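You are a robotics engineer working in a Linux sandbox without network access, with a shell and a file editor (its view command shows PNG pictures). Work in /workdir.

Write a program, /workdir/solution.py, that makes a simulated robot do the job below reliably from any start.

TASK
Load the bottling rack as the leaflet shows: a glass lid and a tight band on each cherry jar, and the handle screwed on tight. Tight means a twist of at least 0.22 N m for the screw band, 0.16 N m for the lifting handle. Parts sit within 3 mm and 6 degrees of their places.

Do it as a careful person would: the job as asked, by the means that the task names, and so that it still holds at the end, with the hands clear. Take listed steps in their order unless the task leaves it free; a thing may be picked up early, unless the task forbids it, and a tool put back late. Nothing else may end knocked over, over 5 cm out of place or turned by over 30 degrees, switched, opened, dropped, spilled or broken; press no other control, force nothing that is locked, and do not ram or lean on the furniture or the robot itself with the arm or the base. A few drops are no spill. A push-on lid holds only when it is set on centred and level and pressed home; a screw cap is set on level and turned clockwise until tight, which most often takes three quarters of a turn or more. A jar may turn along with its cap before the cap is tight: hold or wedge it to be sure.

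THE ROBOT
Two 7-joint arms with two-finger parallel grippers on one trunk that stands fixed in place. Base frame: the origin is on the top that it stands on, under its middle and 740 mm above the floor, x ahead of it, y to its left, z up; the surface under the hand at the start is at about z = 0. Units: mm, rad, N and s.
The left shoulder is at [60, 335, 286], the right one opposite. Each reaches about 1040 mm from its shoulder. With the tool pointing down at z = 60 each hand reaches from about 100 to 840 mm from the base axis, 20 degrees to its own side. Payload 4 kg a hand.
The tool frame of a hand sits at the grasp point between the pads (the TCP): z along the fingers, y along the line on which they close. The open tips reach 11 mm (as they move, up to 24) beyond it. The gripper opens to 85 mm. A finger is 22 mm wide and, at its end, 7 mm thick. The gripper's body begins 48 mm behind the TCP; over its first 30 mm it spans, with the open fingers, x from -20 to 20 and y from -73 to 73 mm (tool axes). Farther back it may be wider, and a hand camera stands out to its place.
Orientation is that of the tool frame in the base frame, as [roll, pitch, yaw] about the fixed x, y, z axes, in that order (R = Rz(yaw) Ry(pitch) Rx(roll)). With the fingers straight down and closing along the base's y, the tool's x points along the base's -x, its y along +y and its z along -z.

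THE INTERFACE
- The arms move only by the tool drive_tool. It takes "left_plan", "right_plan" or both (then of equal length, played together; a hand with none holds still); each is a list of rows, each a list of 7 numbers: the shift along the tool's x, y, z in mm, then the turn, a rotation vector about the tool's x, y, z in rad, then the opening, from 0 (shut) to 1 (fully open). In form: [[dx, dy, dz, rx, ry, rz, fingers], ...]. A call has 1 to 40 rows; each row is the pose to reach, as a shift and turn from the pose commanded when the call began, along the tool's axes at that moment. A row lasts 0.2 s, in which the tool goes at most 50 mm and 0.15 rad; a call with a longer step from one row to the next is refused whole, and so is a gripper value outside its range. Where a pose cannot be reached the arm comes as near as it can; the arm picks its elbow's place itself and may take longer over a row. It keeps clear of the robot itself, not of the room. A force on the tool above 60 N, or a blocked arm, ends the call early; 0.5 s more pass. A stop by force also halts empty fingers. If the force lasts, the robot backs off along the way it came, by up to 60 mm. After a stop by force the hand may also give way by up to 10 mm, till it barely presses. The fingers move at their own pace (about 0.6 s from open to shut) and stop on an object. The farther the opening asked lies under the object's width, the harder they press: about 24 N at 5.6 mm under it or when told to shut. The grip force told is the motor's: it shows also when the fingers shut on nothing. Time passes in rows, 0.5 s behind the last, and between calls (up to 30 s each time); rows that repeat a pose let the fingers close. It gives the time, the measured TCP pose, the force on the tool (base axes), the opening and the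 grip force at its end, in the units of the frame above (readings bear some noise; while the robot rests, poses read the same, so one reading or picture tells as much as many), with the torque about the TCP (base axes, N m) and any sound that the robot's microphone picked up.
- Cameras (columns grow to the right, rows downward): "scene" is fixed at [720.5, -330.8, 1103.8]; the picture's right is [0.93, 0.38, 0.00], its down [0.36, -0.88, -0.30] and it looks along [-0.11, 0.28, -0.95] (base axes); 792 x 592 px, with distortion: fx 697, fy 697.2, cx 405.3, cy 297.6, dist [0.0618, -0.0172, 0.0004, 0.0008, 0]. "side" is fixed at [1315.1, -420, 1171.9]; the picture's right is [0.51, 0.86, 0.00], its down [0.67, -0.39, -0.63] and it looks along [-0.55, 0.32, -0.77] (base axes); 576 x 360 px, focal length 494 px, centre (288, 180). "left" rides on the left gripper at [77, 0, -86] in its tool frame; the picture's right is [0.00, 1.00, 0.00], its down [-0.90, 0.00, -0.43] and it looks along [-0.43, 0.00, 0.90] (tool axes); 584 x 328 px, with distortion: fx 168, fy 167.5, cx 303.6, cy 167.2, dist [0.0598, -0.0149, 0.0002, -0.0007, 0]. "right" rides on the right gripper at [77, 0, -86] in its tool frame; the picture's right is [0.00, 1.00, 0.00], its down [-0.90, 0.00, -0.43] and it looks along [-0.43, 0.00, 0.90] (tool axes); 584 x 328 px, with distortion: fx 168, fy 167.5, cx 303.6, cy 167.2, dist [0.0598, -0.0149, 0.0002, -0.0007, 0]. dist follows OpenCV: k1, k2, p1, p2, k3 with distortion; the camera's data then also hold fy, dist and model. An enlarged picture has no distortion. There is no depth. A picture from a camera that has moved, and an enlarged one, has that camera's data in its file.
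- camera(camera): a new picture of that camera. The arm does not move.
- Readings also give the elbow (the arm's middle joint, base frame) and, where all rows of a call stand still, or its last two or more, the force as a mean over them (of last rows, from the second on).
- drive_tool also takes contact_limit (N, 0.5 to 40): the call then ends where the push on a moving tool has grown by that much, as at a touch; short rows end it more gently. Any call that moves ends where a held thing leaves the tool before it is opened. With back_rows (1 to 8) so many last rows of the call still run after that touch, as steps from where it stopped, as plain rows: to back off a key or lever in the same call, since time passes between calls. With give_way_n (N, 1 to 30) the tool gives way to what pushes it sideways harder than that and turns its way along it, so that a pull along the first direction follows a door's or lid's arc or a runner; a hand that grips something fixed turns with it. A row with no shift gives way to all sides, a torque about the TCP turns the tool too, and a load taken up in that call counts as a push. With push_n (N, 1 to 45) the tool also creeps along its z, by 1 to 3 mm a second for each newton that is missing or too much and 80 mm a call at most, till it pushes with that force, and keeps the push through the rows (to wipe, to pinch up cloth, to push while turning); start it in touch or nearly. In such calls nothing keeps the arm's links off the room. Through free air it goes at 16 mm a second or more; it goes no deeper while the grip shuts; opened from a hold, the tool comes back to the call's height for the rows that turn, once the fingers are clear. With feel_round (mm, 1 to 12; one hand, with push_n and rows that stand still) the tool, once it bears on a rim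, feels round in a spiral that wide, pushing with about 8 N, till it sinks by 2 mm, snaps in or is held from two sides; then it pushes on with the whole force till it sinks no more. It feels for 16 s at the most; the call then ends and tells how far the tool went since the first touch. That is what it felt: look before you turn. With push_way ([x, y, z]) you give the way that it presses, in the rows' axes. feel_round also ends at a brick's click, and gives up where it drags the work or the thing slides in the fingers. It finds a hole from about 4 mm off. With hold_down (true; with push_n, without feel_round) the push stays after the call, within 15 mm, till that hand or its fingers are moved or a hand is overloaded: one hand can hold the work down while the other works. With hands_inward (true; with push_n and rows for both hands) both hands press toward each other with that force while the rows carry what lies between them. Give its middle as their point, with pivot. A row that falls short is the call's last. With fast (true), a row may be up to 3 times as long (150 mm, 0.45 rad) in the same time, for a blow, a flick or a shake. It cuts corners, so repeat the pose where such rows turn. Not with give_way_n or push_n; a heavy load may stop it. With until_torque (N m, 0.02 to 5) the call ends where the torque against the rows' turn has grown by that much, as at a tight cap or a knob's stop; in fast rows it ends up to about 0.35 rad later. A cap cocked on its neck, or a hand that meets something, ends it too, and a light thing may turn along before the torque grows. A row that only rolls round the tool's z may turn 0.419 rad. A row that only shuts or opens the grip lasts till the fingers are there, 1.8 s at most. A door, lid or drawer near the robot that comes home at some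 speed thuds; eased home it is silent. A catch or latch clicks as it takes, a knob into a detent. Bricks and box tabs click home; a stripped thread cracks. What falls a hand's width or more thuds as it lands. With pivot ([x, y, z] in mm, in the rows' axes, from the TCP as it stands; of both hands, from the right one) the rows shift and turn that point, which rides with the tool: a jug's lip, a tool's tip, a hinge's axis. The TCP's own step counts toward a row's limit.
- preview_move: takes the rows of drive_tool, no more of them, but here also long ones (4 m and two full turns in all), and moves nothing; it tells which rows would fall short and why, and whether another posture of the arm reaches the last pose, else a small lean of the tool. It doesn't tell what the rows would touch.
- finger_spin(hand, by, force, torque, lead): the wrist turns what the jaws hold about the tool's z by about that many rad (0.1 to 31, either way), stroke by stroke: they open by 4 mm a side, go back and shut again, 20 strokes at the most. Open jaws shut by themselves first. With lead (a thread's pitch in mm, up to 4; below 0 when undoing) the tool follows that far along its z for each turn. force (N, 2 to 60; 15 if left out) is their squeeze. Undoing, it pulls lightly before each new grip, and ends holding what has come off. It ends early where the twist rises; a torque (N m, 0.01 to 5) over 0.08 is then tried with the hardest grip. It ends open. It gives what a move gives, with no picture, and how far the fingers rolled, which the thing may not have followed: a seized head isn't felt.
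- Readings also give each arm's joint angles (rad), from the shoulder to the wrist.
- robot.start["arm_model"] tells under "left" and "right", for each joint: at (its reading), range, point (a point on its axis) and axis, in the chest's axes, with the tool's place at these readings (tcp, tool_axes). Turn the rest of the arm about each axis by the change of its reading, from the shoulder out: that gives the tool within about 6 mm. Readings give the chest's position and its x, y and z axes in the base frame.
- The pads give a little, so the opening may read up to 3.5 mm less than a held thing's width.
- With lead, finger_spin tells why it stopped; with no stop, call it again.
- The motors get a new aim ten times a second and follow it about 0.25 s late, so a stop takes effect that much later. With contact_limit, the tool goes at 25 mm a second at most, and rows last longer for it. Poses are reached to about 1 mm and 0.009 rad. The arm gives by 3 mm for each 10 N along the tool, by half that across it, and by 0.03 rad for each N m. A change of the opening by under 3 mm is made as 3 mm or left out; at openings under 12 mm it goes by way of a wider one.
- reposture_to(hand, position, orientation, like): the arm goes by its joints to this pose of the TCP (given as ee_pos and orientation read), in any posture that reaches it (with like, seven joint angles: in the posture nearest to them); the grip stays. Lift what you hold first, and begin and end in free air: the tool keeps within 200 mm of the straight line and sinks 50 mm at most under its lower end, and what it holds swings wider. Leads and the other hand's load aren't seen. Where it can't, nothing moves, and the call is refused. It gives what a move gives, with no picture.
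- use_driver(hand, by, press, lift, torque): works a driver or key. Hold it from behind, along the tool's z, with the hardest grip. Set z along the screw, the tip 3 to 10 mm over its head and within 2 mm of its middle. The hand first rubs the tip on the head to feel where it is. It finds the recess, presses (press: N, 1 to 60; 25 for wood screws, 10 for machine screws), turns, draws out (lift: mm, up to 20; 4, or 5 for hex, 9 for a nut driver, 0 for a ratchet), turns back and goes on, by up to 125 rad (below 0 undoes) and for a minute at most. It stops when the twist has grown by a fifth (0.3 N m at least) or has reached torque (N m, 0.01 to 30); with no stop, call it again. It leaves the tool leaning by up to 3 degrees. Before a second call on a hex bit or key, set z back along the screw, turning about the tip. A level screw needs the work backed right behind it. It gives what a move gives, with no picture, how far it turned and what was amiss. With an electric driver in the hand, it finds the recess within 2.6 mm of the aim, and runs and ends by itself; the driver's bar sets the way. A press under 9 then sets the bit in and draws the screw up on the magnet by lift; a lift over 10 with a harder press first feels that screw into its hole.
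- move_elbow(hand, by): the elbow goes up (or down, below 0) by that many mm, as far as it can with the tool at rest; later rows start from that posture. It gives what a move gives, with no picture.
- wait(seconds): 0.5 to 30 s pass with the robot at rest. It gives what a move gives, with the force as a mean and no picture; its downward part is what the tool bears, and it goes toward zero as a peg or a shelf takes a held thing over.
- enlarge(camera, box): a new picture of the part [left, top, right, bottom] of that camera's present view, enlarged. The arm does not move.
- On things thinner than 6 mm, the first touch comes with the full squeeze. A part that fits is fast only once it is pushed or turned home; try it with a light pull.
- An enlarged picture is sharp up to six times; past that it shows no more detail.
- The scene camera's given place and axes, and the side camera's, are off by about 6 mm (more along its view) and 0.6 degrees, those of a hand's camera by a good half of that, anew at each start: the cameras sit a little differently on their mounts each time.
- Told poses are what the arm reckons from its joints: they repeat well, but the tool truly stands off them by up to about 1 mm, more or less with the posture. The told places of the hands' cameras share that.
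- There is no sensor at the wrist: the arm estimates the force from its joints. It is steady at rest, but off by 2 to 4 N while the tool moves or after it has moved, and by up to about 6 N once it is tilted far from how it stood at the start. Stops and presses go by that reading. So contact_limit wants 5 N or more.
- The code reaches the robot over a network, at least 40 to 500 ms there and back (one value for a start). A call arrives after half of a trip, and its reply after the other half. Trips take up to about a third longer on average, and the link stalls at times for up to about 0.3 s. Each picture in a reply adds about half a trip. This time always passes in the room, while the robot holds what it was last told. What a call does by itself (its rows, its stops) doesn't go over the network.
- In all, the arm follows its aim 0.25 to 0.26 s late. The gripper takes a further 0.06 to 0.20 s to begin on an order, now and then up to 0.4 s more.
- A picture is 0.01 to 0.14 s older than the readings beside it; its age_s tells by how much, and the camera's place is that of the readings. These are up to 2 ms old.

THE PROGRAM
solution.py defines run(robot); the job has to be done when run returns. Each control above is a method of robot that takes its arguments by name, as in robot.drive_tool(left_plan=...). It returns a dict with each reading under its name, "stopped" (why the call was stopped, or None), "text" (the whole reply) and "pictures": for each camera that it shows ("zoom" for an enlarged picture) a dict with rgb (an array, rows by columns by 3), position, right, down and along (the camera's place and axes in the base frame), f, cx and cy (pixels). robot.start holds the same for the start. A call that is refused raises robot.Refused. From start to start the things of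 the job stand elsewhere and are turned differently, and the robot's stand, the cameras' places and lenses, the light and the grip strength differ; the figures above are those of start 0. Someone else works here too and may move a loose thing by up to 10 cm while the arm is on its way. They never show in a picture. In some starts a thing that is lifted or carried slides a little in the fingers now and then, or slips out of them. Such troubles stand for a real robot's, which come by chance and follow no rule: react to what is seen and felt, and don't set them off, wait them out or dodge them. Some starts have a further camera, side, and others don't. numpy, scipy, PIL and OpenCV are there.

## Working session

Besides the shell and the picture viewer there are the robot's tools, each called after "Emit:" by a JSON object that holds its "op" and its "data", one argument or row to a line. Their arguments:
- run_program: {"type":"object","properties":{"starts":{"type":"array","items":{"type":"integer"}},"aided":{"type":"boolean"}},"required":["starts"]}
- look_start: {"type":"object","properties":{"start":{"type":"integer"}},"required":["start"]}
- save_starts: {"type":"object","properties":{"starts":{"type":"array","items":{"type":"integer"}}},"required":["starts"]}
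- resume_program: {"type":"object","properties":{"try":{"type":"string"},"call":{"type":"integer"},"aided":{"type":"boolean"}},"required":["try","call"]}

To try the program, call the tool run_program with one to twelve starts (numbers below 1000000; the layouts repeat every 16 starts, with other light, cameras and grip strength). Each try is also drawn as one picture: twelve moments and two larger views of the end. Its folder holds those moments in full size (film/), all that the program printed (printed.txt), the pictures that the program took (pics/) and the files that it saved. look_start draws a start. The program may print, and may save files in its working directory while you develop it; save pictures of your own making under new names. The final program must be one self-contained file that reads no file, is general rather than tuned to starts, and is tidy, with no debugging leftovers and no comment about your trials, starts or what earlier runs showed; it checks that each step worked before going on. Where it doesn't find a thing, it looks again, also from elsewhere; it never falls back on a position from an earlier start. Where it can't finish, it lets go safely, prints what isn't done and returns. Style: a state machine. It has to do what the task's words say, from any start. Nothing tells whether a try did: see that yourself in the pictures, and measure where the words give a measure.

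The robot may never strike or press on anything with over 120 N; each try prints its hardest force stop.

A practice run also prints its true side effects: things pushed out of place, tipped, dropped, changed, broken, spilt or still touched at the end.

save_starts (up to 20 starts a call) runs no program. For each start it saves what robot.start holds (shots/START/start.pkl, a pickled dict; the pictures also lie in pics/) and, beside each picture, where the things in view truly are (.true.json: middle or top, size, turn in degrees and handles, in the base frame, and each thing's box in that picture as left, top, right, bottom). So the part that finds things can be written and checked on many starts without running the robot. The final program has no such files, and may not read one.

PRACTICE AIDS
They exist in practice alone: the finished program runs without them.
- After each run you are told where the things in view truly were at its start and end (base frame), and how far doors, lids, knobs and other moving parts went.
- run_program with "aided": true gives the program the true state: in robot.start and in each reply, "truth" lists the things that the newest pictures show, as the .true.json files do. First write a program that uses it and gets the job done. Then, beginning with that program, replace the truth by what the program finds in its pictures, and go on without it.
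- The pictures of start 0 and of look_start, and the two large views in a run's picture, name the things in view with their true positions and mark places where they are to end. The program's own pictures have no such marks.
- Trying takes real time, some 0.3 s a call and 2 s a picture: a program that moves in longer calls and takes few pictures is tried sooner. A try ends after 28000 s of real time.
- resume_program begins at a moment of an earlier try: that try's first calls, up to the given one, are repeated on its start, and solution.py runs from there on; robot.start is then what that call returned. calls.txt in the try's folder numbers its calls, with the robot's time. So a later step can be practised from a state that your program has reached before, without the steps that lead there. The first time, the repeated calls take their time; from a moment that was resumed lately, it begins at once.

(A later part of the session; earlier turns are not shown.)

Emit:
{"op": "run_program", "data": {
  "starts": [208,225,242,259,276,293,310,327,344,361,378,395]
}}

```text
start 208: the program ran to its end; ended at 1133 s after 413 calls; force stops 0; side effects: none; picture: runs/030_start208/film.png
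truly, at the start (base frame, mm): bottling rack middle [430.0, -44.0, 22.0], turned 0.0 degrees; cherry jar middle [107.0, 71.0, 46.0], turned 56.0 degrees; glass seal lid middle [509.0, 102.0, 17.0], turned 84.0 degrees; cherry jar middle [399.0, 88.0, 46.0], turned 8.0 degrees; glass seal lid middle [476.0, -176.0, 14.0], turned 173.0 degrees; cherry jar middle [130.0, -84.0, 46.0], turned 0.0 degrees; glass seal lid middle [691.0, 86.0, 17.0], turned 85.0 degrees; cherry jar middle [240.0, -84.0, 46.0], turned 0.0 degrees; glass seal lid middle [670.0, 10.0, 17.0], turned 4.0 degrees; screw band middle [668.0, -119.0, 21.0], turned 0.0 degrees; screw band middle [799.0, 99.0, 20.0], turned 155.0 degrees; screw band middle [806.0, -9.0, 19.0], turned 99.0 degrees; screw band middle [756.0, -119.0, 21.0], turned 0.0 degrees; lifting handle middle [580.0, 71.0, 70.0], turned 0.0 degrees; bottling board middle [430.0, -24.0, 11.0], turned 0.0 degrees; bottling rack leaflet middle [773.0, 260.0, 133.0], turned 0.0 degrees
truly, at the end (base frame, mm): bottling rack middle [430.0, -44.0, 22.0], turned 0.0 degrees; cherry jar middle [473.0, -1.0, 53.0], turned 60.0 degrees; glass seal lid middle [473.0, -1.0, 90.0], turned 79.0 degrees; cherry jar middle [473.0, -87.0, 53.0], turned 0.0 degrees; glass seal lid middle [386.0, -87.0, 90.0], turned -156.0 degrees; cherry jar middle [387.0, -87.0, 53.0], turned 0.0 degrees; glass seal lid middle [472.0, -87.0, 90.0], turned 92.0 degrees; cherry jar middle [388.0, -1.0, 53.0], turned 0.0 degrees; glass seal lid middle [570.0, 12.0, 17.0], turned -7.0 degrees; screw band middle [668.0, -119.0, 21.0], turned 0.0 degrees; screw band middle [800.0, 100.0, 19.0], turned 154.0 degrees; screw band middle [806.0, -9.0, 19.0], turned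 99.0 degrees; screw band middle [756.0, -119.0, 21.0], turned 0.0 degrees; lifting handle middle [580.0, 71.0, 70.0], turned 0.0 degrees
grasp: the lid is not where it was
choose: no lid is in sight and in reach
choose: no lid is in sight and in reach
choose: no lid is in sight and in reach
choose: no lid is in sight and in reach
Not done: 1 x lid not fitted; 4 x band not fitted; 1 x handle not fitted

start 225: the program ran to its end; ended at 856 s after 464 calls; force stops 0; side effects: none; picture: runs/030_start225/film.png
truly, at the start (base frame, mm): bottling rack middle [430.0, -44.0, 22.0], turned 0.0 degrees; cherry jar middle [147.0, 97.0, 46.0], turned -3.0 degrees; glass seal lid middle [486.0, 144.0, 7.0], turned 38.0 degrees; cherry jar middle [296.0, 97.0, 46.0], turned -167.0 degrees; glass seal lid middle [580.0, -119.0, 17.0], turned 0.0 degrees; cherry jar middle [130.0, -84.0, 46.0], turned 0.0 degrees; glass seal lid middle [686.0, 65.0, 17.0], turned 45.0 degrees; cherry jar middle [240.0, -84.0, 46.0], turned 0.0 degrees; glass seal lid middle [681.0, -13.0, 17.0], turned -145.0 degrees; screw band middle [668.0, -119.0, 21.0], turned 0.0 degrees; screw band middle [796.0, 49.0, 21.0], turned -167.0 degrees; screw band middle [820.0, -44.0, 16.0], turned 27.0 degrees; screw band middle [824.0, -172.0, 15.0], turned 44.0 degrees; lifting handle middle [580.0, 71.0, 70.0], turned 0.0 degrees; bottling board middle [430.0, -24.0, 11.0], turned 0.0 degrees
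truly, at the end (base frame, mm): bottling rack middle [430.0, -44.0, 22.0], turned 0.0 degrees; cherry jar middle [472.0, -1.0, 53.0], turned 2.0 degrees; glass seal lid middle [472.0, 0.0, 90.0], turned 47.0 degrees; cherry jar middle [472.0, -87.0, 53.0], turned 178.0 degrees; glass seal lid middle [473.0, -86.0, 90.0], turned -3.0 degrees; cherry jar middle [386.0, -87.0, 53.0], turned -2.0 degrees; glass seal lid middle [386.0, -1.0, 90.0], turned 43.0 degrees; cherry jar middle [386.0, -1.0, 53.0], turned -1.0 degrees; glass seal lid middle [386.0, -86.0, 90.0], turned -150.0 degrees; screw band middle [472.0, -87.0, 88.0], turned 151.0 degrees; screw band middle [472.0, -1.0, 88.0], turned 28.0 degrees; screw band middle [386.0, -87.0, 88.0], turned -174.0 degrees; screw band middle [386.0, -1.0, 88.0], turned -128.0 degrees; lifting handle middle [430.0, -44.0, 82.0], turned 0.0 degrees
carry: the left arm was stopped: stopped in row 3 (left hand): the held thing left the tool; the commanded pose is now the measured one
The rack is loaded.

start 242: the program ran to its end; ended at 811 s after 449 calls; force stops 0; side effects: none; picture: runs/030_start242/film.png
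truly, at the start (base frame, mm): bottling rack middle [430.0, -44.0, 22.0], turned 0.0 degrees; cherry jar middle [143.0, 140.0, 42.0], turned 129.0 degrees; glass seal lid middle [465.0, 87.0, 17.0], turned -68.0 degrees; cherry jar middle [283.0, 36.0, 46.0], turned -120.0 degrees; glass seal lid middle [587.0, -58.0, 17.0], turned 20.0 degrees; cherry jar middle [130.0, -84.0, 46.0], turned 0.0 degrees; glass seal lid middle [678.0, 104.0, 17.0], turned -44.0 degrees; cherry jar middle [240.0, -84.0, 46.0], turned 0.0 degrees; glass seal lid middle [673.0, 8.0, 17.0], turned 173.0 degrees; screw band middle [668.0, -119.0, 21.0], turned 0.0 degrees; screw band middle [756.0, 71.0, 21.0], turned 0.0 degrees; screw band middle [786.0, -39.0, 21.0], turned 60.0 degrees; screw band middle [819.0, -164.0, 16.0], turned 173.0 degrees; lifting handle middle [580.0, 71.0, 70.0], turned 0.0 degrees; bottling board middle [430.0, -24.0, 11.0], turned 0.0 degrees
truly, at the end (base frame, mm): bottling rack middle [430.0, -44.0, 22.0], turned 0.0 degrees; cherry jar middle [472.0, -1.0, 53.0], turned 121.0 degrees; glass seal lid middle [472.0, -1.0, 90.0], turned -63.0 degrees; cherry jar middle [473.0, -87.0, 53.0], turned -119.0 degrees; glass seal lid middle [473.0, -86.0, 90.0], turned 30.0 degrees; cherry jar middle [387.0, -87.0, 53.0], turned 0.0 degrees; glass seal lid middle [387.0, -1.0, 90.0], turned -60.0 degrees; cherry jar middle [387.0, 0.0, 53.0], turned -1.0 degrees; glass seal lid middle [388.0, -86.0, 90.0], turned -177.0 degrees; screw band middle [473.0, -87.0, 88.0], turned -180.0 degrees; screw band middle [472.0, -1.0, 88.0], turned 158.0 degrees; screw band middle [387.0, -87.0, 88.0], turned -128.0 degrees; screw band middle [387.0, 0.0, 88.0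], turned -35.0 degrees; lifting handle middle [430.0, -44.0, 82.0], turned 0.0 degrees
The rack is loaded.

start 259: the program ran to its end; ended at 1068 s after 506 calls; force stops 0; side effects: none; picture: runs/030_start259/film.png
truly, at the start (base frame, mm): bottling rack middle [401.0, -10.0, 22.0], turned -123.0 degrees; cherry jar middle [189.0, 118.0, 46.0], turned 70.0 degrees; glass seal lid middle [563.0, 126.0, 15.0], turned -173.0 degrees; cherry jar middle [240.0, 36.0, 46.0], turned 0.0 degrees; glass seal lid middle [571.0, -68.0, 17.0], turned 171.0 degrees; cherry jar middle [130.0, -84.0, 46.0], turned 0.0 degrees; glass seal lid middle [668.0, 71.0, 17.0], turned 0.0 degrees; cherry jar middle [240.0, -84.0, 46.0], turned 0.0 degrees; glass seal lid middle [668.0, -24.0, 17.0], turned 0.0 degrees; screw band middle [668.0, -119.0, 21.0], turned 0.0 degrees; screw band middle [737.0, 94.0, 21.0], turned 155.0 degrees; screw band middle [777.0, -1.0, 21.0], turned 71.0 degrees; screw band middle [826.0, -148.0, 15.0], turned 119.0 degrees; lifting handle middle [580.0, 71.0, 70.0], turned 0.0 degrees; bottling board middle [430.0, -24.0, 11.0], turned 0.0 degrees; bottling rack leaflet middle [829.0, 257.0, 133.0], turned 1.0 degrees
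truly, at the end (base frame, mm): bottling rack middle [401.0, -10.0, 22.0], turned -123.0 degrees; cherry jar middle [341.0, -22.0, 53.0], turned 57.0 degrees; glass seal lid middle [387.0, 49.0, 90.0], turned -124.0 degrees; cherry jar middle [414.0, -69.0, 53.0], turned -2.0 degrees; glass seal lid middle [460.0, 4.0, 90.0], turned -178.0 degrees; cherry jar middle [388.0, 50.0, 53.0], turned -3.0 degrees; glass seal lid middle [341.0, -22.0, 90.0], turned -94.0 degrees; cherry jar middle [460.0, 3.0, 53.0], turned -2.0 degrees; glass seal lid middle [414.0, -69.0, 90.0], turned 1.0 degrees; screw band middle [460.0, 3.0, 88.0], turned 162.0 degrees; screw band middle [414.0, -69.0, 88.0], turned -18.0 degrees; screw band middle [388.0, 50.0, 88.0], turned -98.0 degrees; screw band middle [341.0, -22.0, 88.0], turned -50.0 degrees; lifting handle middle [401.0, -10.0, 82.0], turned 57.0 degrees
carry: the left arm was stopped: stopped in row 17 (left hand): the held thing left the tool; the commanded pose is now the measured one
The rack is loaded.

start 276: the program ran to its end; ended at 881 s after 469 calls; force stops 0; side effects: none; picture: runs/030_start276/film.png
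truly, at the start (base frame, mm): bottling rack middle [430.0, -44.0, 22.0], turned 0.0 degrees; cherry jar middle [197.0, 120.0, 46.0], turned 43.0 degrees; glass seal lid middle [506.0, 137.0, 12.0], turned 106.0 degrees; cherry jar middle [331.0, 96.0, 46.0], turned 147.0 degrees; glass seal lid middle [481.0, -193.0, 7.0], turned -46.0 degrees; cherry jar middle [130.0, -84.0, 46.0], turned 0.0 degrees; glass seal lid middle [684.0, 105.0, 17.0], turned 7.0 degrees; cherry jar middle [240.0, -84.0, 46.0], turned 0.0 degrees; glass seal lid middle [668.0, -24.0, 17.0], turned 0.0 degrees; screw band middle [828.0, -102.0, 11.0], turned -82.0 degrees; screw band middle [747.0, 85.0, 21.0], turned 94.0 degrees; screw band middle [799.0, -12.0, 21.0], turned 150.0 degrees; screw band middle [756.0, -119.0, 21.0], turned 0.0 degrees; lifting handle middle [580.0, 71.0, 70.0], turned 0.0 degrees; bottling board middle [430.0, -24.0, 11.0], turned 0.0 degrees
truly, at the end (base frame, mm): bottling rack middle [429.0, -44.0, 22.0], turned 0.0 degrees; cherry jar middle [472.0, -1.0, 53.0], turned 61.0 degrees; glass seal lid middle [386.0, 0.0, 90.0], turned 119.0 degrees; cherry jar middle [472.0, -86.0, 53.0], turned 121.0 degrees; glass seal lid middle [472.0, -86.0, 90.0], turned -42.0 degrees; cherry jar middle [386.0, -86.0, 53.0], turned -1.0 degrees; glass seal lid middle [472.0, 0.0, 90.0], turned 29.0 degrees; cherry jar middle [386.0, -1.0, 53.0], turned -1.0 degrees; glass seal lid middle [386.0, -86.0, 90.0], turned -12.0 degrees; screw band middle [386.0, -1.0, 88.0], turned 90.0 degrees; screw band middle [472.0, -1.0, 88.0], turned -104.0 degrees; screw band middle [386.0, -86.0, 88.0], turned -63.0 degrees; screw band middle [472.0, -86.0, 88.0], turned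 159.0 degrees; lifting handle middle [429.0, -44.0, 82.0], turned 0.0 degrees
The rack is loaded.

start 293: the program ran to its end; ended at 946 s after 463 calls; force stops 0; side effects: none; picture: runs/030_start293/film.png
truly, at the start (base frame, mm): bottling rack middle [394.0, -42.0, 22.0], turned -78.0 degrees; cherry jar middle [137.0, 104.0, 46.0], turned 117.0 degrees; glass seal lid middle [325.0, 117.0, 17.0], turned -32.0 degrees; cherry jar middle [243.0, 70.0, 46.0], turned -103.0 degrees; glass seal lid middle [492.0, -211.0, 7.0], turned 93.0 degrees; cherry jar middle [130.0, -84.0, 46.0], turned 0.0 degrees; glass seal lid middle [663.0, 94.0, 17.0], turned -136.0 degrees; cherry jar middle [240.0, -84.0, 46.0], turned 0.0 degrees; glass seal lid middle [665.0, -5.0, 17.0], turned -51.0 degrees; screw band middle [668.0, -119.0, 21.0], turned 0.0 degrees; screw band middle [789.0, 50.0, 21.0], turned -11.0 degrees; screw band middle [756.0, -24.0, 21.0], turned 0.0 degrees; screw band middle [831.0, -117.0, 11.0], turned 85.0 degrees; lifting handle middle [580.0, 71.0, 70.0], turned 0.0 degrees; bottling board middle [430.0, -24.0, 11.0], turned 0.0 degrees
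truly, at the end (base frame, mm): bottling rack middle [394.0, -42.0, 22.0], turned -78.0 degrees; cherry jar middle [342.0, -9.0, 53.0], turned 103.0 degrees; glass seal lid middle [343.0, -9.0, 90.0], turned -50.0 degrees; cherry jar middle [361.0, -93.0, 53.0], turned -80.0 degrees; glass seal lid middle [444.0, -75.0, 90.0], turned 94.0 degrees; cherry jar middle [444.0, -75.0, 53.0], turned -18.0 degrees; glass seal lid middle [360.0, -92.0, 90.0], turned -136.0 degrees; cherry jar middle [426.0, 9.0, 53.0], turned -17.0 degrees; glass seal lid middle [426.0, 9.0, 90.0], turned -36.0 degrees; screw band middle [444.0, -75.0, 88.0], turned 167.0 degrees; screw band middle [361.0, -93.0, 88.0], turned 175.0 degrees; screw band middle [426.0, 9.0, 88.0], turned 168.0 degrees; screw band middle [342.0, -9.0, 88.0], turned -85.0 degrees; lifting handle middle [394.0, -42.0, 82.0], turned -78.0 degrees
approach: the jar is not where it was
The rack is loaded.

start 310: the program ran to its end; ended at 818 s after 442 calls; force stops 0; side effects: none; picture: runs/030_start310/film.png
truly, at the start (base frame, mm): bottling rack middle [430.0, -44.0, 22.0], turned 0.0 degrees; cherry jar middle [136.0, 69.0, 46.0], turned 167.0 degrees; glass seal lid middle [601.0, -37.0, 17.0], turned -56.0 degrees; cherry jar middle [331.0, 108.0, 46.0], turned 159.0 degrees; glass seal lid middle [580.0, -119.0, 17.0], turned 0.0 degrees; cherry jar middle [130.0, -84.0, 46.0], turned 0.0 degrees; glass seal lid middle [668.0, 71.0, 17.0], turned 0.0 degrees; cherry jar middle [240.0, -84.0, 46.0], turned 0.0 degrees; glass seal lid middle [668.0, -24.0, 17.0], turned 0.0 degrees; screw band middle [668.0, -119.0, 21.0], turned 0.0 degrees; screw band middle [778.0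, 74.0, 21.0], turned 21.0 degrees; screw band middle [781.0, -26.0, 21.0], turned 168.0 degrees; screw band middle [818.0, -148.0, 16.0], turned 100.0 degrees; lifting handle middle [580.0, 71.0, 70.0], turned 0.0 degrees; bottling board middle [430.0, -24.0, 11.0], turned 0.0 degrees
truly, at the end (base frame, mm): bottling rack middle [430.0, -44.0, 22.0], turned 0.0 degrees; cherry jar middle [473.0, 0.0, 53.0], turned -180.0 degrees; glass seal lid middle [473.0, 0.0, 90.0], turned -86.0 degrees; cherry jar middle [473.0, -86.0, 53.0], turned 180.0 degrees; glass seal lid middle [473.0, -87.0, 90.0], turned 22.0 degrees; cherry jar middle [386.0, -87.0, 53.0], turned 0.0 degrees; glass seal lid middle [387.0, -1.0, 90.0], turned 23.0 degrees; cherry jar middle [387.0, -1.0, 53.0], turned 2.0 degrees; glass seal lid middle [386.0, -87.0, 90.0], turned -14.0 degrees; screw band middle [473.0, -86.0, 88.0], turned -180.0 degrees; screw band middle [387.0, -1.0, 88.0], turned -150.0 degrees; screw band middle [473.0, 0.0, 88.0], turned -12.0 degrees; screw band middle [386.0, -87.0, 88.0], turned -92.0 degrees; lifting handle middle [430.0, -44.0, 82.0], turned 0.0 degrees
The rack is loaded.

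start 327: the program ran to its end; ended at 961 s after 478 calls; force stops 0; side effects: none; picture: runs/030_start327/film.png
truly, at the start (base frame, mm): bottling rack middle [416.0, 31.0, 22.0], turned -87.0 degrees; cherry jar middle [177.0, 153.0, 40.0], turned 157.0 degrees; glass seal lid middle [555.0, -45.0, 17.0], turned 109.0 degrees; cherry jar middle [271.0, 56.0, 46.0], turned 68.0 degrees; glass seal lid middle [490.0, -186.0, 9.0], turned -141.0 degrees; cherry jar middle [130.0, -84.0, 46.0], turned 0.0 degrees; glass seal lid middle [678.0, 32.0, 17.0], turned -177.0 degrees; cherry jar middle [240.0, -84.0, 46.0], turned 0.0 degrees; glass seal lid middle [668.0, -24.0, 17.0], turned 0.0 degrees; screw band middle [668.0, -119.0, 21.0], turned 0.0 degrees; screw band middle [782.0, 76.0, 21.0], turned 155.0 degrees; screw band middle [755.0, -44.0, 21.0], turned -176.0 degrees; screw band middle [855.0, -129.0, 11.0], turned 113.0 degrees; lifting handle middle [580.0, 71.0, 70.0], turned 0.0 degrees; bottling board middle [430.0, -24.0, 11.0], turned 0.0 degrees
truly, at the end (base frame, mm): bottling rack middle [416.0, 31.0, 22.0], turned -87.0 degrees; cherry jar middle [457.0, 77.0, 53.0], turned 153.0 degrees; glass seal lid middle [460.0, -9.0, 90.0], turned 104.0 degrees; cherry jar middle [460.0, -9.0, 53.0], turned 93.0 degrees; glass seal lid middle [375.0, -13.0, 90.0], turned -117.0 degrees; cherry jar middle [375.0, -14.0, 53.0], turned -25.0 degrees; glass seal lid middle [456.0, 77.0, 90.0], turned -174.0 degrees; cherry jar middle [371.0, 72.0, 53.0], turned -28.0 degrees; glass seal lid middle [371.0, 73.0, 90.0], turned 2.0 degrees; screw band middle [460.0, -9.0, 88.0], turned 177.0 degrees; screw band middle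 [375.0, -14.0, 88.0], turned -39.0 degrees; screw band middle [457.0, 77.0, 88.0], turned -19.0 degrees; screw band middle [371.0, 72.0, 88.0], turned -56.0 degrees; lifting handle middle [416.0, 31.0, 82.0], turned -88.0 degrees
carry: the right arm was stopped: stopped in row 9 (right hand): the held thing left the tool; the commanded pose is now the measured one
The rack is loaded.

start 344: the program ran to its end; ended at 957 s after 477 calls; force stops 0; side effects: none; picture: runs/030_start344/film.png
truly, at the start (base frame, mm): bottling rack middle [306.0, 220.0, 22.0], turned -90.0 degrees; cherry jar middle [425.0, 502.0, 46.0], turned 39.0 degrees; glass seal lid middle [494.0, 280.0, 7.0], turned 160.0 degrees; cherry jar middle [446.0, 189.0, 46.0], turned -166.0 degrees; glass seal lid middle [184.0, 146.0, 17.0], turned 28.0 degrees; cherry jar middle [266.0, 520.0, 46.0], turned -90.0 degrees; glass seal lid middle [421.0, -18.0, 17.0], turned -90.0 degrees; cherry jar middle [266.0, 410.0, 46.0], turned -90.0 degrees; glass seal lid middle [317.0, -51.0, 17.0], turned 100.0 degrees; screw band middle [231.0, -18.0, 21.0], turned -90.0 degrees; screw band middle [440.0, -106.0, 21.0], turned 127.0 degrees; screw band middle [320.0, -165.0, 17.0], turned -122.0 degrees; screw band middle [211.0, -181.0, 11.0], turned 122.0 degrees; lifting handle middle [421.0, 70.0, 70.0], turned -90.0 degrees; bottling rack leaflet middle [610.0, -155.0, 133.0], turned -88.0 degrees; bottling board middle [326.0, 220.0, 11.0], turned -90.0 degrees
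truly, at the end (base frame, mm): bottling rack middle [305.0, 220.0, 22.0], turned -90.0 degrees; cherry jar middle [348.0, 177.0, 53.0], turned 30.0 degrees; glass seal lid middle [261.0, 264.0, 90.0], turned 168.0 degrees; cherry jar middle [262.0, 263.0, 53.0], turned -150.0 degrees; glass seal lid middle [262.0, 177.0, 90.0], turned 27.0 degrees; cherry jar middle [262.0, 177.0, 53.0], turned -90.0 degrees; glass seal lid middle [348.0, 177.0, 90.0], turned -92.0 degrees; cherry jar middle [348.0, 263.0, 53.0], turned -90.0 degrees; glass seal lid middle [348.0, 263.0, 90.0], turned 103.0 degrees; screw band middle [262.0, 177.0, 88.0], turned 86.0 degrees; screw band middle [348.0, 177.0, 88.0], turned -73.0 degrees; screw band middle [348.0, 263.0, 88.0], turned 55.0 degrees; screw band middle [262.0, 263.0, 88.0], turned -76.0 degrees; lifting handle middle [305.0, 220.0, 82.0], turned -90.0 degrees
The rack is loaded.

start 361: the program ran to its end; ended at 1009 s after 468 calls; force stops 0; side effects: none; picture: runs/030_start361/film.png
truly, at the start (base frame, mm): bottling rack middle [430.0, -44.0, 22.0], turned 0.0 degrees; cherry jar middle [130.0, 36.0, 46.0], turned 0.0 degrees; glass seal lid middle [458.0, 89.0, 17.0], turned -154.0 degrees; cherry jar middle [209.0, 135.0, 43.0], turned -148.0 degrees; glass seal lid middle [580.0, -119.0, 17.0], turned 0.0 degrees; cherry jar middle [130.0, -84.0, 46.0], turned 0.0 degrees; glass seal lid middle [684.0, 113.0, 17.0], turned -20.0 degrees; cherry jar middle [240.0, -84.0, 46.0], turned 0.0 degrees; glass seal lid middle [677.0, -35.0, 17.0], turned 160.0 degrees; screw band middle [668.0, -119.0, 21.0], turned 0.0 degrees; screw band middle [756.0, 71.0, 21.0], turned 0.0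 degrees; screw band middle [772.0, -25.0, 21.0], turned -103.0 degrees; screw band middle [829.0, -117.0, 11.0], turned 0.0 degrees; lifting handle middle [580.0, 71.0, 70.0], turned 0.0 degrees; bottling board middle [430.0, -24.0, 11.0], turned 0.0 degrees
truly, at the end (base frame, mm): bottling rack middle [430.0, -44.0, 22.0], turned 0.0 degrees; cherry jar middle [386.0, -1.0, 53.0], turned 0.0 degrees; glass seal lid middle [473.0, -1.0, 90.0], turned -174.0 degrees; cherry jar middle [386.0, -87.0, 53.0], turned -120.0 degrees; glass seal lid middle [473.0, -88.0, 90.0], turned -2.0 degrees; cherry jar middle [472.0, -87.0, 53.0], turned 0.0 degrees; glass seal lid middle [386.0, -86.0, 90.0], turned -2.0 degrees; cherry jar middle [473.0, -1.0, 53.0], turned -1.0 degrees; glass seal lid middle [386.0, -1.0, 90.0], turned 169.0 degrees; screw band middle [472.0, -87.0, 88.0], turned -175.0 degrees; screw band middle [386.0, -1.0, 88.0], turned 159.0 degrees; screw band middle [473.0, -1.0, 88.0], turned 90.0 degrees; screw band middle [386.0, -87.0, 88.0], turned 179.0 degrees; lifting handle middle [430.0, -44.0, 82.0], turned -1.0 degrees
carry: the right arm was stopped: stopped in row 10 (right hand): the held thing left the tool; the commanded pose is now the measured one
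The rack is loaded.

start 378: the program ran to its end; ended at 924 s after 495 calls; force stops 0; side effects: none; picture: runs/030_start378/film.png
truly, at the start (base frame, mm): bottling rack middle [430.0, -44.0, 22.0], turned 0.0 degrees; cherry jar middle [149.0, 95.0, 46.0], turned 159.0 degrees; glass seal lid middle [313.0, 87.0, 17.0], turned 110.0 degrees; cherry jar middle [266.0, 9.0, 46.0], turned -25.0 degrees; glass seal lid middle [467.0, -166.0, 17.0], turned 154.0 degrees; cherry jar middle [130.0, -84.0, 46.0], turned 0.0 degrees; glass seal lid middle [691.0, 99.0, 17.0], turned 107.0 degrees; cherry jar middle [240.0, -84.0, 46.0], turned 0.0 degrees; glass seal lid middle [668.0, -24.0, 17.0], turned 0.0 degrees; screw band middle [668.0, -119.0, 21.0], turned 0.0 degrees; screw band middle [756.0, 71.0, 21.0], turned 0.0 degrees; screw band middle [756.0, -24.0, 21.0], turned 0.0 degrees; screw band middle [756.0, -119.0, 21.0], turned 0.0 degrees; lifting handle middle [580.0, 71.0, 70.0], turned 0.0 degrees; bottling board middle [430.0, -24.0, 11.0], turned 0.0 degrees
truly, at the end (base frame, mm): bottling rack middle [430.0, -44.0, 22.0], turned 0.0 degrees; cherry jar middle [386.0, -87.0, 53.0], turned 120.0 degrees; glass seal lid middle [386.0, -1.0, 90.0], turned 126.0 degrees; cherry jar middle [472.0, -86.0, 53.0], turned 1.0 degrees; glass seal lid middle [472.0, -87.0, 90.0], turned 154.0 degrees; cherry jar middle [387.0, -1.0, 53.0], turned 2.0 degrees; glass seal lid middle [387.0, -87.0, 90.0], turned 115.0 degrees; cherry jar middle [472.0, -1.0, 53.0], turned 1.0 degrees; glass seal lid middle [473.0, -1.0, 90.0], turned 17.0 degrees; screw band middle [472.0, -86.0, 88.0], turned 155.0 degrees; screw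 band middle [387.0, -1.0, 88.0], turned 170.0 degrees; screw band middle [472.0, -1.0, 88.0], turned 170.0 degrees; screw band middle [386.0, -87.0, 88.0], turned -172.0 degrees; lifting handle middle [430.0, -44.0, 82.0], turned 0.0 degrees
let_go: the lid doesn't sit in its place
The rack is loaded.

start 395: the program ran to its end; ended at 923 s after 470 calls; force stops 0; side effects: none; picture: runs/030_start395/film.png
truly, at the start (base frame, mm): bottling rack middle [421.0, -29.0, 22.0], turned -110.0 degrees; cherry jar middle [183.0, 68.0, 46.0], turned -5.0 degrees; glass seal lid middle [604.0, -26.0, 17.0], turned -104.0 degrees; cherry jar middle [499.0, 140.0, 42.0], turned -94.0 degrees; glass seal lid middle [480.0, -196.0, 7.0], turned -154.0 degrees; cherry jar middle [130.0, -84.0, 46.0], turned 0.0 degrees; glass seal lid middle [668.0, 71.0, 17.0], turned 0.0 degrees; cherry jar middle [240.0, -84.0, 46.0], turned 0.0 degrees; glass seal lid middle [701.0, -33.0, 17.0], turned -1.0 degrees; screw band middle [668.0, -119.0, 21.0], turned 0.0 degrees; screw band middle [743.0, 92.0, 21.0], turned -53.0 degrees; screw band middle [810.0, -17.0, 18.0], turned -26.0 degrees; screw band middle [815.0, -141.0, 17.0], turned 172.0 degrees; lifting handle middle [580.0, 71.0, 70.0], turned 0.0 degrees; bottling board middle [430.0, -24.0, 11.0], turned 0.0 degrees; bottling rack leaflet middle [820.0, 266.0, 133.0], turned 0.0 degrees
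truly, at the end (base frame, mm): bottling rack middle [421.0, -29.0, 22.0], turned -110.0 degrees; cherry jar middle [395.0, 27.0, 53.0], turned 9.0 degrees; glass seal lid middle [476.0, -4.0, 90.0], turned -87.0 degrees; cherry jar middle [365.0, -54.0, 53.0], turned -108.0 degrees; glass seal lid middle [446.0, -84.0, 90.0], turned -141.0 degrees; cherry jar middle [446.0, -83.0, 53.0], turned 9.0 degrees; glass seal lid middle [365.0, -54.0, 90.0], turned 22.0 degrees; cherry jar middle [476.0, -3.0, 53.0], turned 10.0 degrees; glass seal lid middle [394.0, 27.0, 90.0], turned 1.0 degrees; screw band middle [446.0, -83.0, 88.0], turned -175.0 degrees; screw band middle [476.0, -3.0, 88.0], turned 114.0 degrees; screw band middle [395.0, 27.0, 88.0], turned 125.0 degrees; screw band middle [365.0, -54.0, 88.0], turned -13.0 degrees; lifting handle middle [421.0, -29.0, 82.0], turned 70.0 degrees
The rack is loaded.
```

```bash
cd /workdir && cp solution.py dev/final_v1.py && ls runs/030_start208/film runs/030_start208/pics | tail -30; awk '{print $4}' runs/030_start208/calls.txt | sort | uniq -c; cat src/d_plan.py
```

```text
415_zoom.json
415_zoom.png
416_zoom.json
416_zoom.png
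417_zoom.json
417_zoom.png
421_zoom.json
421_zoom.png
424_zoom.json
424_zoom.png
427_zoom.json
427_zoom.png
430_zoom.json
430_zoom.png
437_zoom.json
437_zoom.png
440_zoom.json
440_zoom.png
443_zoom.json
443_zoom.png
446_zoom.json
446_zoom.png
450_zoom.json
450_zoom.png
453_zoom.json
453_zoom.png
456_zoom.json
456_zoom.png
459_zoom.json
459_zoom.png
    171 drive_tool
    153 enlarge
     85 preview_move
      4 reposture_to


# ------------------------------------------------------------------------------- planning

PLAY = 12           # the fingers open this much wider than a thing
LIFT = 16           # a thing that cannot sag is raised this far before it travels
HOVER = 9           # and stops this far over its seat
FIRST_TURN = 0.9    # takes a screwed part into its thread
MOST_LEAN = np.radians(62)                                          # of the hand from the vertical
MOST_PITCH = {JAR: 100, LID: 180, BAND: 180, HANDLE: 100, RACK: 0}  # degrees from a thing's axis


@dataclass(frozen=True)
class Grip:
    """Where the pads meet a thing."""
    width: float
    height: float           # on the thing's axis, where a point of the pads lies:
    depth: float = 4.5      # this far behind their tips
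    side: float = 0         # and this far off their middle
    heading: float = 0      # of the first side from which it is taken
    at_stem: bool = False

    def hold(self, angle, pitch=0.0):
        """The tool's pose in the thing's frame, for a heading and a lean about the pads' axis."""
        return (turn(z=self.heading + angle) @ shift(z=self.height) @ turn(y=pitch) @ FLIP
                @ shift(self.side, 0, self.depth - finger_reach(self.width)))


# The grips on each kind of thing, the best first.
GRIPS = {
    JAR: [Grip(width, height, 10, heading=angle)
          for width, angle in ((JAR.width, 0), (58, TAU / 12)) for height in (33, 43, 24)],
    LID: [Grip(LID.width, height, side=side)
          for height, side in ((10, 0), (10, 8), (10, -8), (6.5, 8), (6.5, -8))],
    BAND: [Grip(BAND.width, 10.5, side=side) for side in (0, 8, -8)],
    HANDLE: [Grip(HANDLE.width, 102.5)] + [
        Grip(8, height, side=side, heading=angle, at_stem=True) for height in (60, 35, 85)
        for side in (0, 8, -8) for angle in np.array([2, 1, 3, 0]) * TAU / 8],
    RACK: [Grip(RACK.width, 18, heading=TAU / 4)]}

# The leans at which a part may be let go on the board. A lid or band drops flat from the small
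# ones; on its side or upside down it waits to be taken again.
ON_ITS_SIDE, UPSIDE_DOWN = TAU / 4, TAU / 2
RESTS = {JAR: (0, ON_ITS_SIDE), LID: (0, 0.17, 0.35, 0.7, 1.05, 1.3, UPSIDE_DOWN),
         BAND: (0, 0.17, 0.35, 0.7, ON_ITS_SIDE, UPSIDE_DOWN), HANDLE: (0, ON_ITS_SIDE), RACK: (0,)}


@dataclass
class Plan:
    """How one thing is taken and where it is set down."""
    arm: Arm
    thing: Thing
    hold: np.ndarray            # the tool's pose in the thing's frame
    width: float                # between the pads
    goal: np.ndarray = None     # the thing's pose when it is set down
    place: int = None           # on the rack; None for a free spot
    cost: float = 0.0

    @property
    def kind(self):
        return self.thing.kind

    @property
    def grasp(self):
        return self.thing.pose @ self.hold

    @property
    def release(self):
        return self.goal @ self.hold

    @property
    def hover(self):
        if self.place is None:
            return shift(z=HOVER) @ self.release
        return self.goal @ shift(z=HOVER + self.kind.entry - self.kind.seat) @ self.hold

    @property
    def arrival(self):
        """Where the way ends: high enough for a thing that has sagged."""
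        return shift(z=self.kind.sag) @ self.hover

    @property
    def load(self):
        """Points on the hand and on the thing that it holds, sagged or not, in the tool frame."""
        cloud = thing_cloud(self.kind)
        return np.r_[hand_cloud(self.width),
                     carried(inv(self.hold), np.r_[cloud, cloud - self.kind.sag * UP])]

    def drawn_back(self, tool, gap=45):
        """The pose behind a tool pose at which the finger tips clear the thing by a gap."""
        top = carried(inv(self.hold), thing_cloud(self.kind))[:, 2].min()
        return tool @ shift(z=top - finger_reach(self.width) - gap)


def plain_hold(kind, angle=0.0):
    return GRIPS[kind][0].hold(angle)


def meets_bar(hold, width):
    """Whether a hand that takes the handle by its stem meets the bar."""
    points = carried(inv(CROSSING) @ hold, np.r_[hand_cloud(width), hand_cloud(width + PLAY)])
    return norm(points - np.clip(points, (-34, 0, 0), (34, 0, 0)), axis=1).min() < 14


def headings(kind):
    return np.arange(kind.sides) * TAU / kind.sides


def best_spots(spots, count=5, distance=40):
    """The cheapest of pairs of a cost and a pose that lie a distance apart."""
    return spread(spots, lambda spot: spot[0], count, lambda a, b: apart(a[1], b[1]) < distance)


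class Planner:
    """Chooses the arm, the grasp, the place and the way."""

    def __init__(self, world, arms):
        self.world, self.arms = world, arms
        self.failed = []    # tool poses at which a grasp has come to nothing

    def terrain(self, without=None, place=None):
        """The terrain but for one thing and for what sits at one place of the rack."""
        world = self.world
        things = [thing for thing in world.fixtures() + world.loose if thing is not without]
        return Terrain(things + world.fitted(but=place))

    def has_the_table(self, arm):
        return all(other.resting for other in self.arms if other is not arm)

    def travel(self, arm, joints, goal, terrain, load=None):
        """The way to a tool pose and the joint angles at its end, or None for both.

        An empty hand keeps high up while a part lies where it is not known. A load goes round
        the middle of the rack, from where it could hardly be fetched if it fell."""
        start = arm.forward(joints)[0]
        roll = arm.roll_between(joints, start, goal)
        if load is None:
            hand = np.r_[hand_cloud(FULL_OPENING), hand_cloud(55), hand_cloud(20)[::3]]
            paths = terrain.routes(arm, hand, start, goal, roll, gap=25, step=45,
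                                   floor=170 if self.world.lacks_parts else 0)
        else:
            paths = terrain.routes(arm, load, start, goal, roll, gap=11, step=30,
                                   shun=self.world.rack.pose)
        for path in paths:
            after = arm.follow(joints, path)
            if after is not None:
                return path, after
        return None, None

    def way_to_view(self, arm, station):
        """A way to a tool pose near a station, at which the open hand is clear of all things."""
        terrain, hand, goals = self.terrain(), hand_cloud(FULL_OPENING), []
        for offset in grid(120, 40):
            goal = shift(*offset) @ station
            rise = max(25 - terrain.gap(carried(goal, hand), 30), 0)
            goal = shift(z=rise) @ goal
            goals.append((rise + 0.7 * norm(offset) + 20 * arm.strain(goal), goal))
        for _, goal in best_spots([goal for goal in goals if goal[0] < np.inf], 3, 60):
            path, _ = self.travel(arm, arm.joints, goal, terrain)
            if path and arm.can_follow(path):
                return path
        return None

    def hand_cost(self, plan, tool, terrain):
        """A cost for taking or leaving a plan's thing at a tool pose."""
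        back = plan.drawn_back(tool)
        strain = plan.arm.strain(tool, back)
        if strain == np.inf:
            return strain
        between = shift(*(back[:3, 3] - tool[:3, 3]) / 3) @ tool
        cloud = np.r_[hand_cloud(plan.width), hand_cloud(plan.width + PLAY)]
        return strain + terrain.crowding(cloud, (tool, between, back))

    def grasps(self, thing, terrain, grips, pitches):
        """Plans without a goal, one for each way to take the thing."""
        plans = []
        for (rank, grip), angle, pitch in itertools.product(
                enumerate(grips), headings(thing.kind), pitches):
            hold = grip.hold(angle, pitch)
            tool = thing.pose @ hold
            if tilt(tool @ FLIP) > MOST_LEAN or grip.at_stem and meets_bar(hold, grip.width):
                continue
            cost = 0.7 * min(rank, 2) + 3 * abs(pitch) + 1.5 * tilt(tool @ FLIP) + 4 * sum(
                apart(tool, other) < 15 and norm(rotation_vector(inv(tool) @ other)) < 0.4
                for other in self.failed)
            for arm in self.arms:
                plan = Plan(arm, thing, hold, grip.width)
                plan.cost = cost + self.hand_cost(plan, tool, terrain)
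                if plan.cost < np.inf:
                    roll = arm.roll_between(arm.joints, arm.pose, tool)
                    wound = abs(roll - arm.roll_sign * arm.joints[6])
                    plan.cost += 0.4 * abs(roll) + max(0, wound - 2) + 1.5 * arm.resting
                    plans.append(plan)
        return spread(plans, lambda plan: plan.cost, 24, lambda a, b: (
            a.arm is b.arm and norm(rotation_vector(inv(a.hold) @ b.hold)) < 0.33
            and abs(a.hold[2, 3] - b.hold[2, 3]) < 8))

    def plain_grasps(self, thing, terrain):
        """The grasps along a part's axis."""
        grips = [grip for grip in GRIPS[thing.kind] if not grip.side and not grip.heading]
        return self.grasps(thing, terrain, grips, [0.0])

    def with_goal(self, plan, goal, place, terrain):
        """The plan completed by a goal."""
        plan = replace(plan, goal=goal, place=place)
        roll = wrapped(heading(plan.release) - heading(plan.grasp))
        plan.cost += 0.6 * abs(roll) + self.hand_cost(plan, plan.release, terrain)
        return plan

    def carry(self, plan, joints, terrain):
        """The way from a grasp to over the goal, if the arm can finish from there."""
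        arm = plan.arm
        lifted = shift(z=LIFT + 1.6 * plan.kind.sag) @ arm.forward(joints)[0]
        joints = arm.follow(joints, [lifted])
        if joints is None:
            return None
        path, joints = self.travel(arm, joints, plan.arrival, terrain, plan.load)
        if path is None:
            return None
        screwed = plan.kind.pitch and plan.place is not None
        last = plan.release @ turn(z=FIRST_TURN if screwed else 0)
        if arm.follow(joints, [plan.release, last, plan.drawn_back(last)]) is None:
            return None
        return [lifted, *path]

    def first_feasible(self, plans, terrain):
        """The cheapest plan that the arm can carry out from where it is."""
        surroundings = self.terrain()
        arrivals, tries = {}, Counter()
        for plan in sorted((p for p in plans if p.cost < np.inf), key=lambda p: p.cost):
            arm, key = plan.arm, (plan.arm, id(plan.hold))
            if key not in arrivals:
                way, joints = self.travel(arm, arm.joints, plan.drawn_back(plan.grasp),
                                          surroundings)
                arrivals[key] = way, arm.follow(joints, [plan.grasp]) if way else None
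            way, joints = arrivals[key]
            tries[key] += 1
            if joints is None or tries[key] > 12:
                continue
            onward = self.carry(plan, joints, terrain)
            if onward and (not self.has_the_table(arm)
                           or arm.can_follow([*way, plan.grasp, *onward, plan.release])):
                return plan
        return None

    def candidates(self, kind):
        """The loose parts of a kind: first what has fallen on the rack, then the handiest."""
        world, busy = self.world, [arm for arm in self.arms if not arm.resting]

        def effort(thing):
            strain = sum(min(2, arm.strain(thing.pose @ plain_hold(kind))) for arm in busy)
            return (world.inside_rack(thing.pose[:3, 3]) < 0,
                    apart(thing.pose, world.rack.pose) + 100 * strain)

        return sorted((thing for thing in world.loose if thing.kind is kind), key=effort)

    def fitting(self, thing):
        """A plan that takes a flat-lying part straight to a place on the rack.

        A jar goes to the farthest pocket, so that later ones need not pass over it."""
        if tilt(thing.pose) > FLAT:
            return None
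        world, kind, terrain = self.world, thing.kind, self.terrain(without=thing)
        grasps = self.plain_grasps(thing, terrain)
        angles = headings(kind)[::max(1, kind.sides // 8)]
        for place in sorted(world.places_for(kind), reverse=kind is JAR,
                            key=lambda place: apart(world.seat(place, 0), thing.pose)):
            if terrain.gap(carried(world.seat(place, kind.entry + 5), thing_cloud(kind)), 0) < 0:
                continue
            seat, beside = world.seat(place, kind.seat), self.terrain(thing, place)
            plan = self.first_feasible([self.with_goal(grasp, seat @ turn(z=angle), place, beside)
                                        for grasp in grasps for angle in angles], terrain)
            if plan:
                return plan
        return None

    def retaking(self, thing, place):
        """A plan that takes hold of a screwed part where it sits on the rack."""
        terrain = self.terrain(place=place)
        return self.first_feasible([self.with_goal(grasp, thing.pose, place, terrain)
                                    for grasp in self.plain_grasps(thing, terrain)], terrain)

    def board_spots(self, border, spacing):
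        points = corners(*(np.arange(border - half, half - border + 1, spacing)
                           for half in BOARD_HALF), (BOARD.height,))
        return [upright(point) for point in carried(self.world.board.pose, points)]

    def free_spots(self, thing):
        """Clear, flat spots on the board from which the part can be taken to the rack."""
        world, kind = self.world, thing.kind
        terrain = Terrain([other for other in world.things() if other not in (thing, world.board)])
        seats = [world.seat(place, kind.seat) @ plain_hold(kind)
                 for place in world.places_for(kind) or range(STUD)]
        to_rack = {arm: min(map(arm.strain, seats)) for arm in self.arms}
        room = kind.radius + (8 if tilt(thing.pose) < TOPPLED else 25)
        disc = np.concatenate([ring(radius, 5, 24) for radius in np.linspace(0, room, 5)])
        spots = []
        for spot in self.board_spots(40, 15):
            tool = spot @ plain_hold(kind)
            cost = terrain.crowding(disc, [spot]) + min(
                arm.strain(tool, shift(z=70) @ tool) + to_rack[arm] for arm in self.arms)
            if cost < np.inf and apart(spot, thing.pose) > 30:
                spots.append((2 * cost + apart(spot, thing.pose) / 60
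                              + apart(spot, world.rack.pose) / 150, spot))
        return best_spots(spots)

    def rack_spots(self):
        """Clear spots on the board where the rack stands on all its feet."""
        world, rack = self.world, self.world.rack
        terrain = Terrain([thing for thing in world.things() if thing not in (rack, world.board)])
        plate = corners(*[np.linspace(-84, 84, 15)] * 2, (5,))
        spots = []
        for spot in self.board_spots(88, 10):
            spot = spot @ turn(z=heading(rack.pose))
            cost = terrain.crowding(plate, [spot])
            if cost < np.inf and world.inside_board(carried(spot, RACK_FEET)).min() > 8:
                spots.append((cost + apart(spot, rack.pose) / 30, spot))
        return best_spots(spots)

    def settings(self, grasp, spots, terrain):
        """Plans that set a grasped thing on the spots, the cheaper the more they right it.

        What cannot be righted yet is laid so that the next grasp can do it."""
        kind, hold, pose = grasp.kind, grasp.hold, grasp.thing.pose
        pitch, sense, plans = tilt(hold @ FLIP), -np.sign(hold[2, 0] + 1e-6), []
        rolls = ((0,) if kind is RACK else (0, -0.7, 0.7) if tilt(pose) < TOPPLED
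                 else np.arange(8) * TAU / 8)
        for rest in RESTS[kind]:
            gains = rest < max(0.36, tilt(pose) - 0.5)
            if not (-0.01 < pitch - rest < MOST_LEAN if gains else abs(pitch - rest) < 0.6):
                continue
            leaning = grounded(kind, turn(*rest * sense * hold[:3, 1]))
            righting = hold @ turn(y=sense * (pitch - rest + 0.7))
            for (cost, spot), roll in itertools.product(spots, rolls):
                goal = upright(spot[:3, 3], heading(pose) + roll) @ leaning
                plan = self.with_goal(grasp, goal, None, terrain)
                plan.cost += cost + 4 * rest + 2 * max(pitch - rest - 0.6, 0)
                if not gains and plan.cost < np.inf:
                    plan.cost += 20 + min(10, *(
                        self.hand_cost(replace(plan, arm=arm, hold=righting), goal @ righting,
                                       terrain) for arm in self.arms))
                plans.append(plan)
        return plans

    def staging(self, thing):
        """A plan that moves a thing to a spot where it lies flat and in good reach."""
        kind, terrain = thing.kind, self.terrain(without=thing)
        spots = self.rack_spots() if kind is RACK else self.free_spots(thing)
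        most = MOST_PITCH[kind] if tilt(thing.pose) > TOPPLED else min(MOST_PITCH[kind], 50)
        grasps = self.grasps(thing, terrain, GRIPS[kind], np.radians(range(-most, most + 1, 10)))
        return self.first_feasible(
            [plan for grasp in grasps for plan in self.settings(grasp, spots, terrain)], terrain)
```

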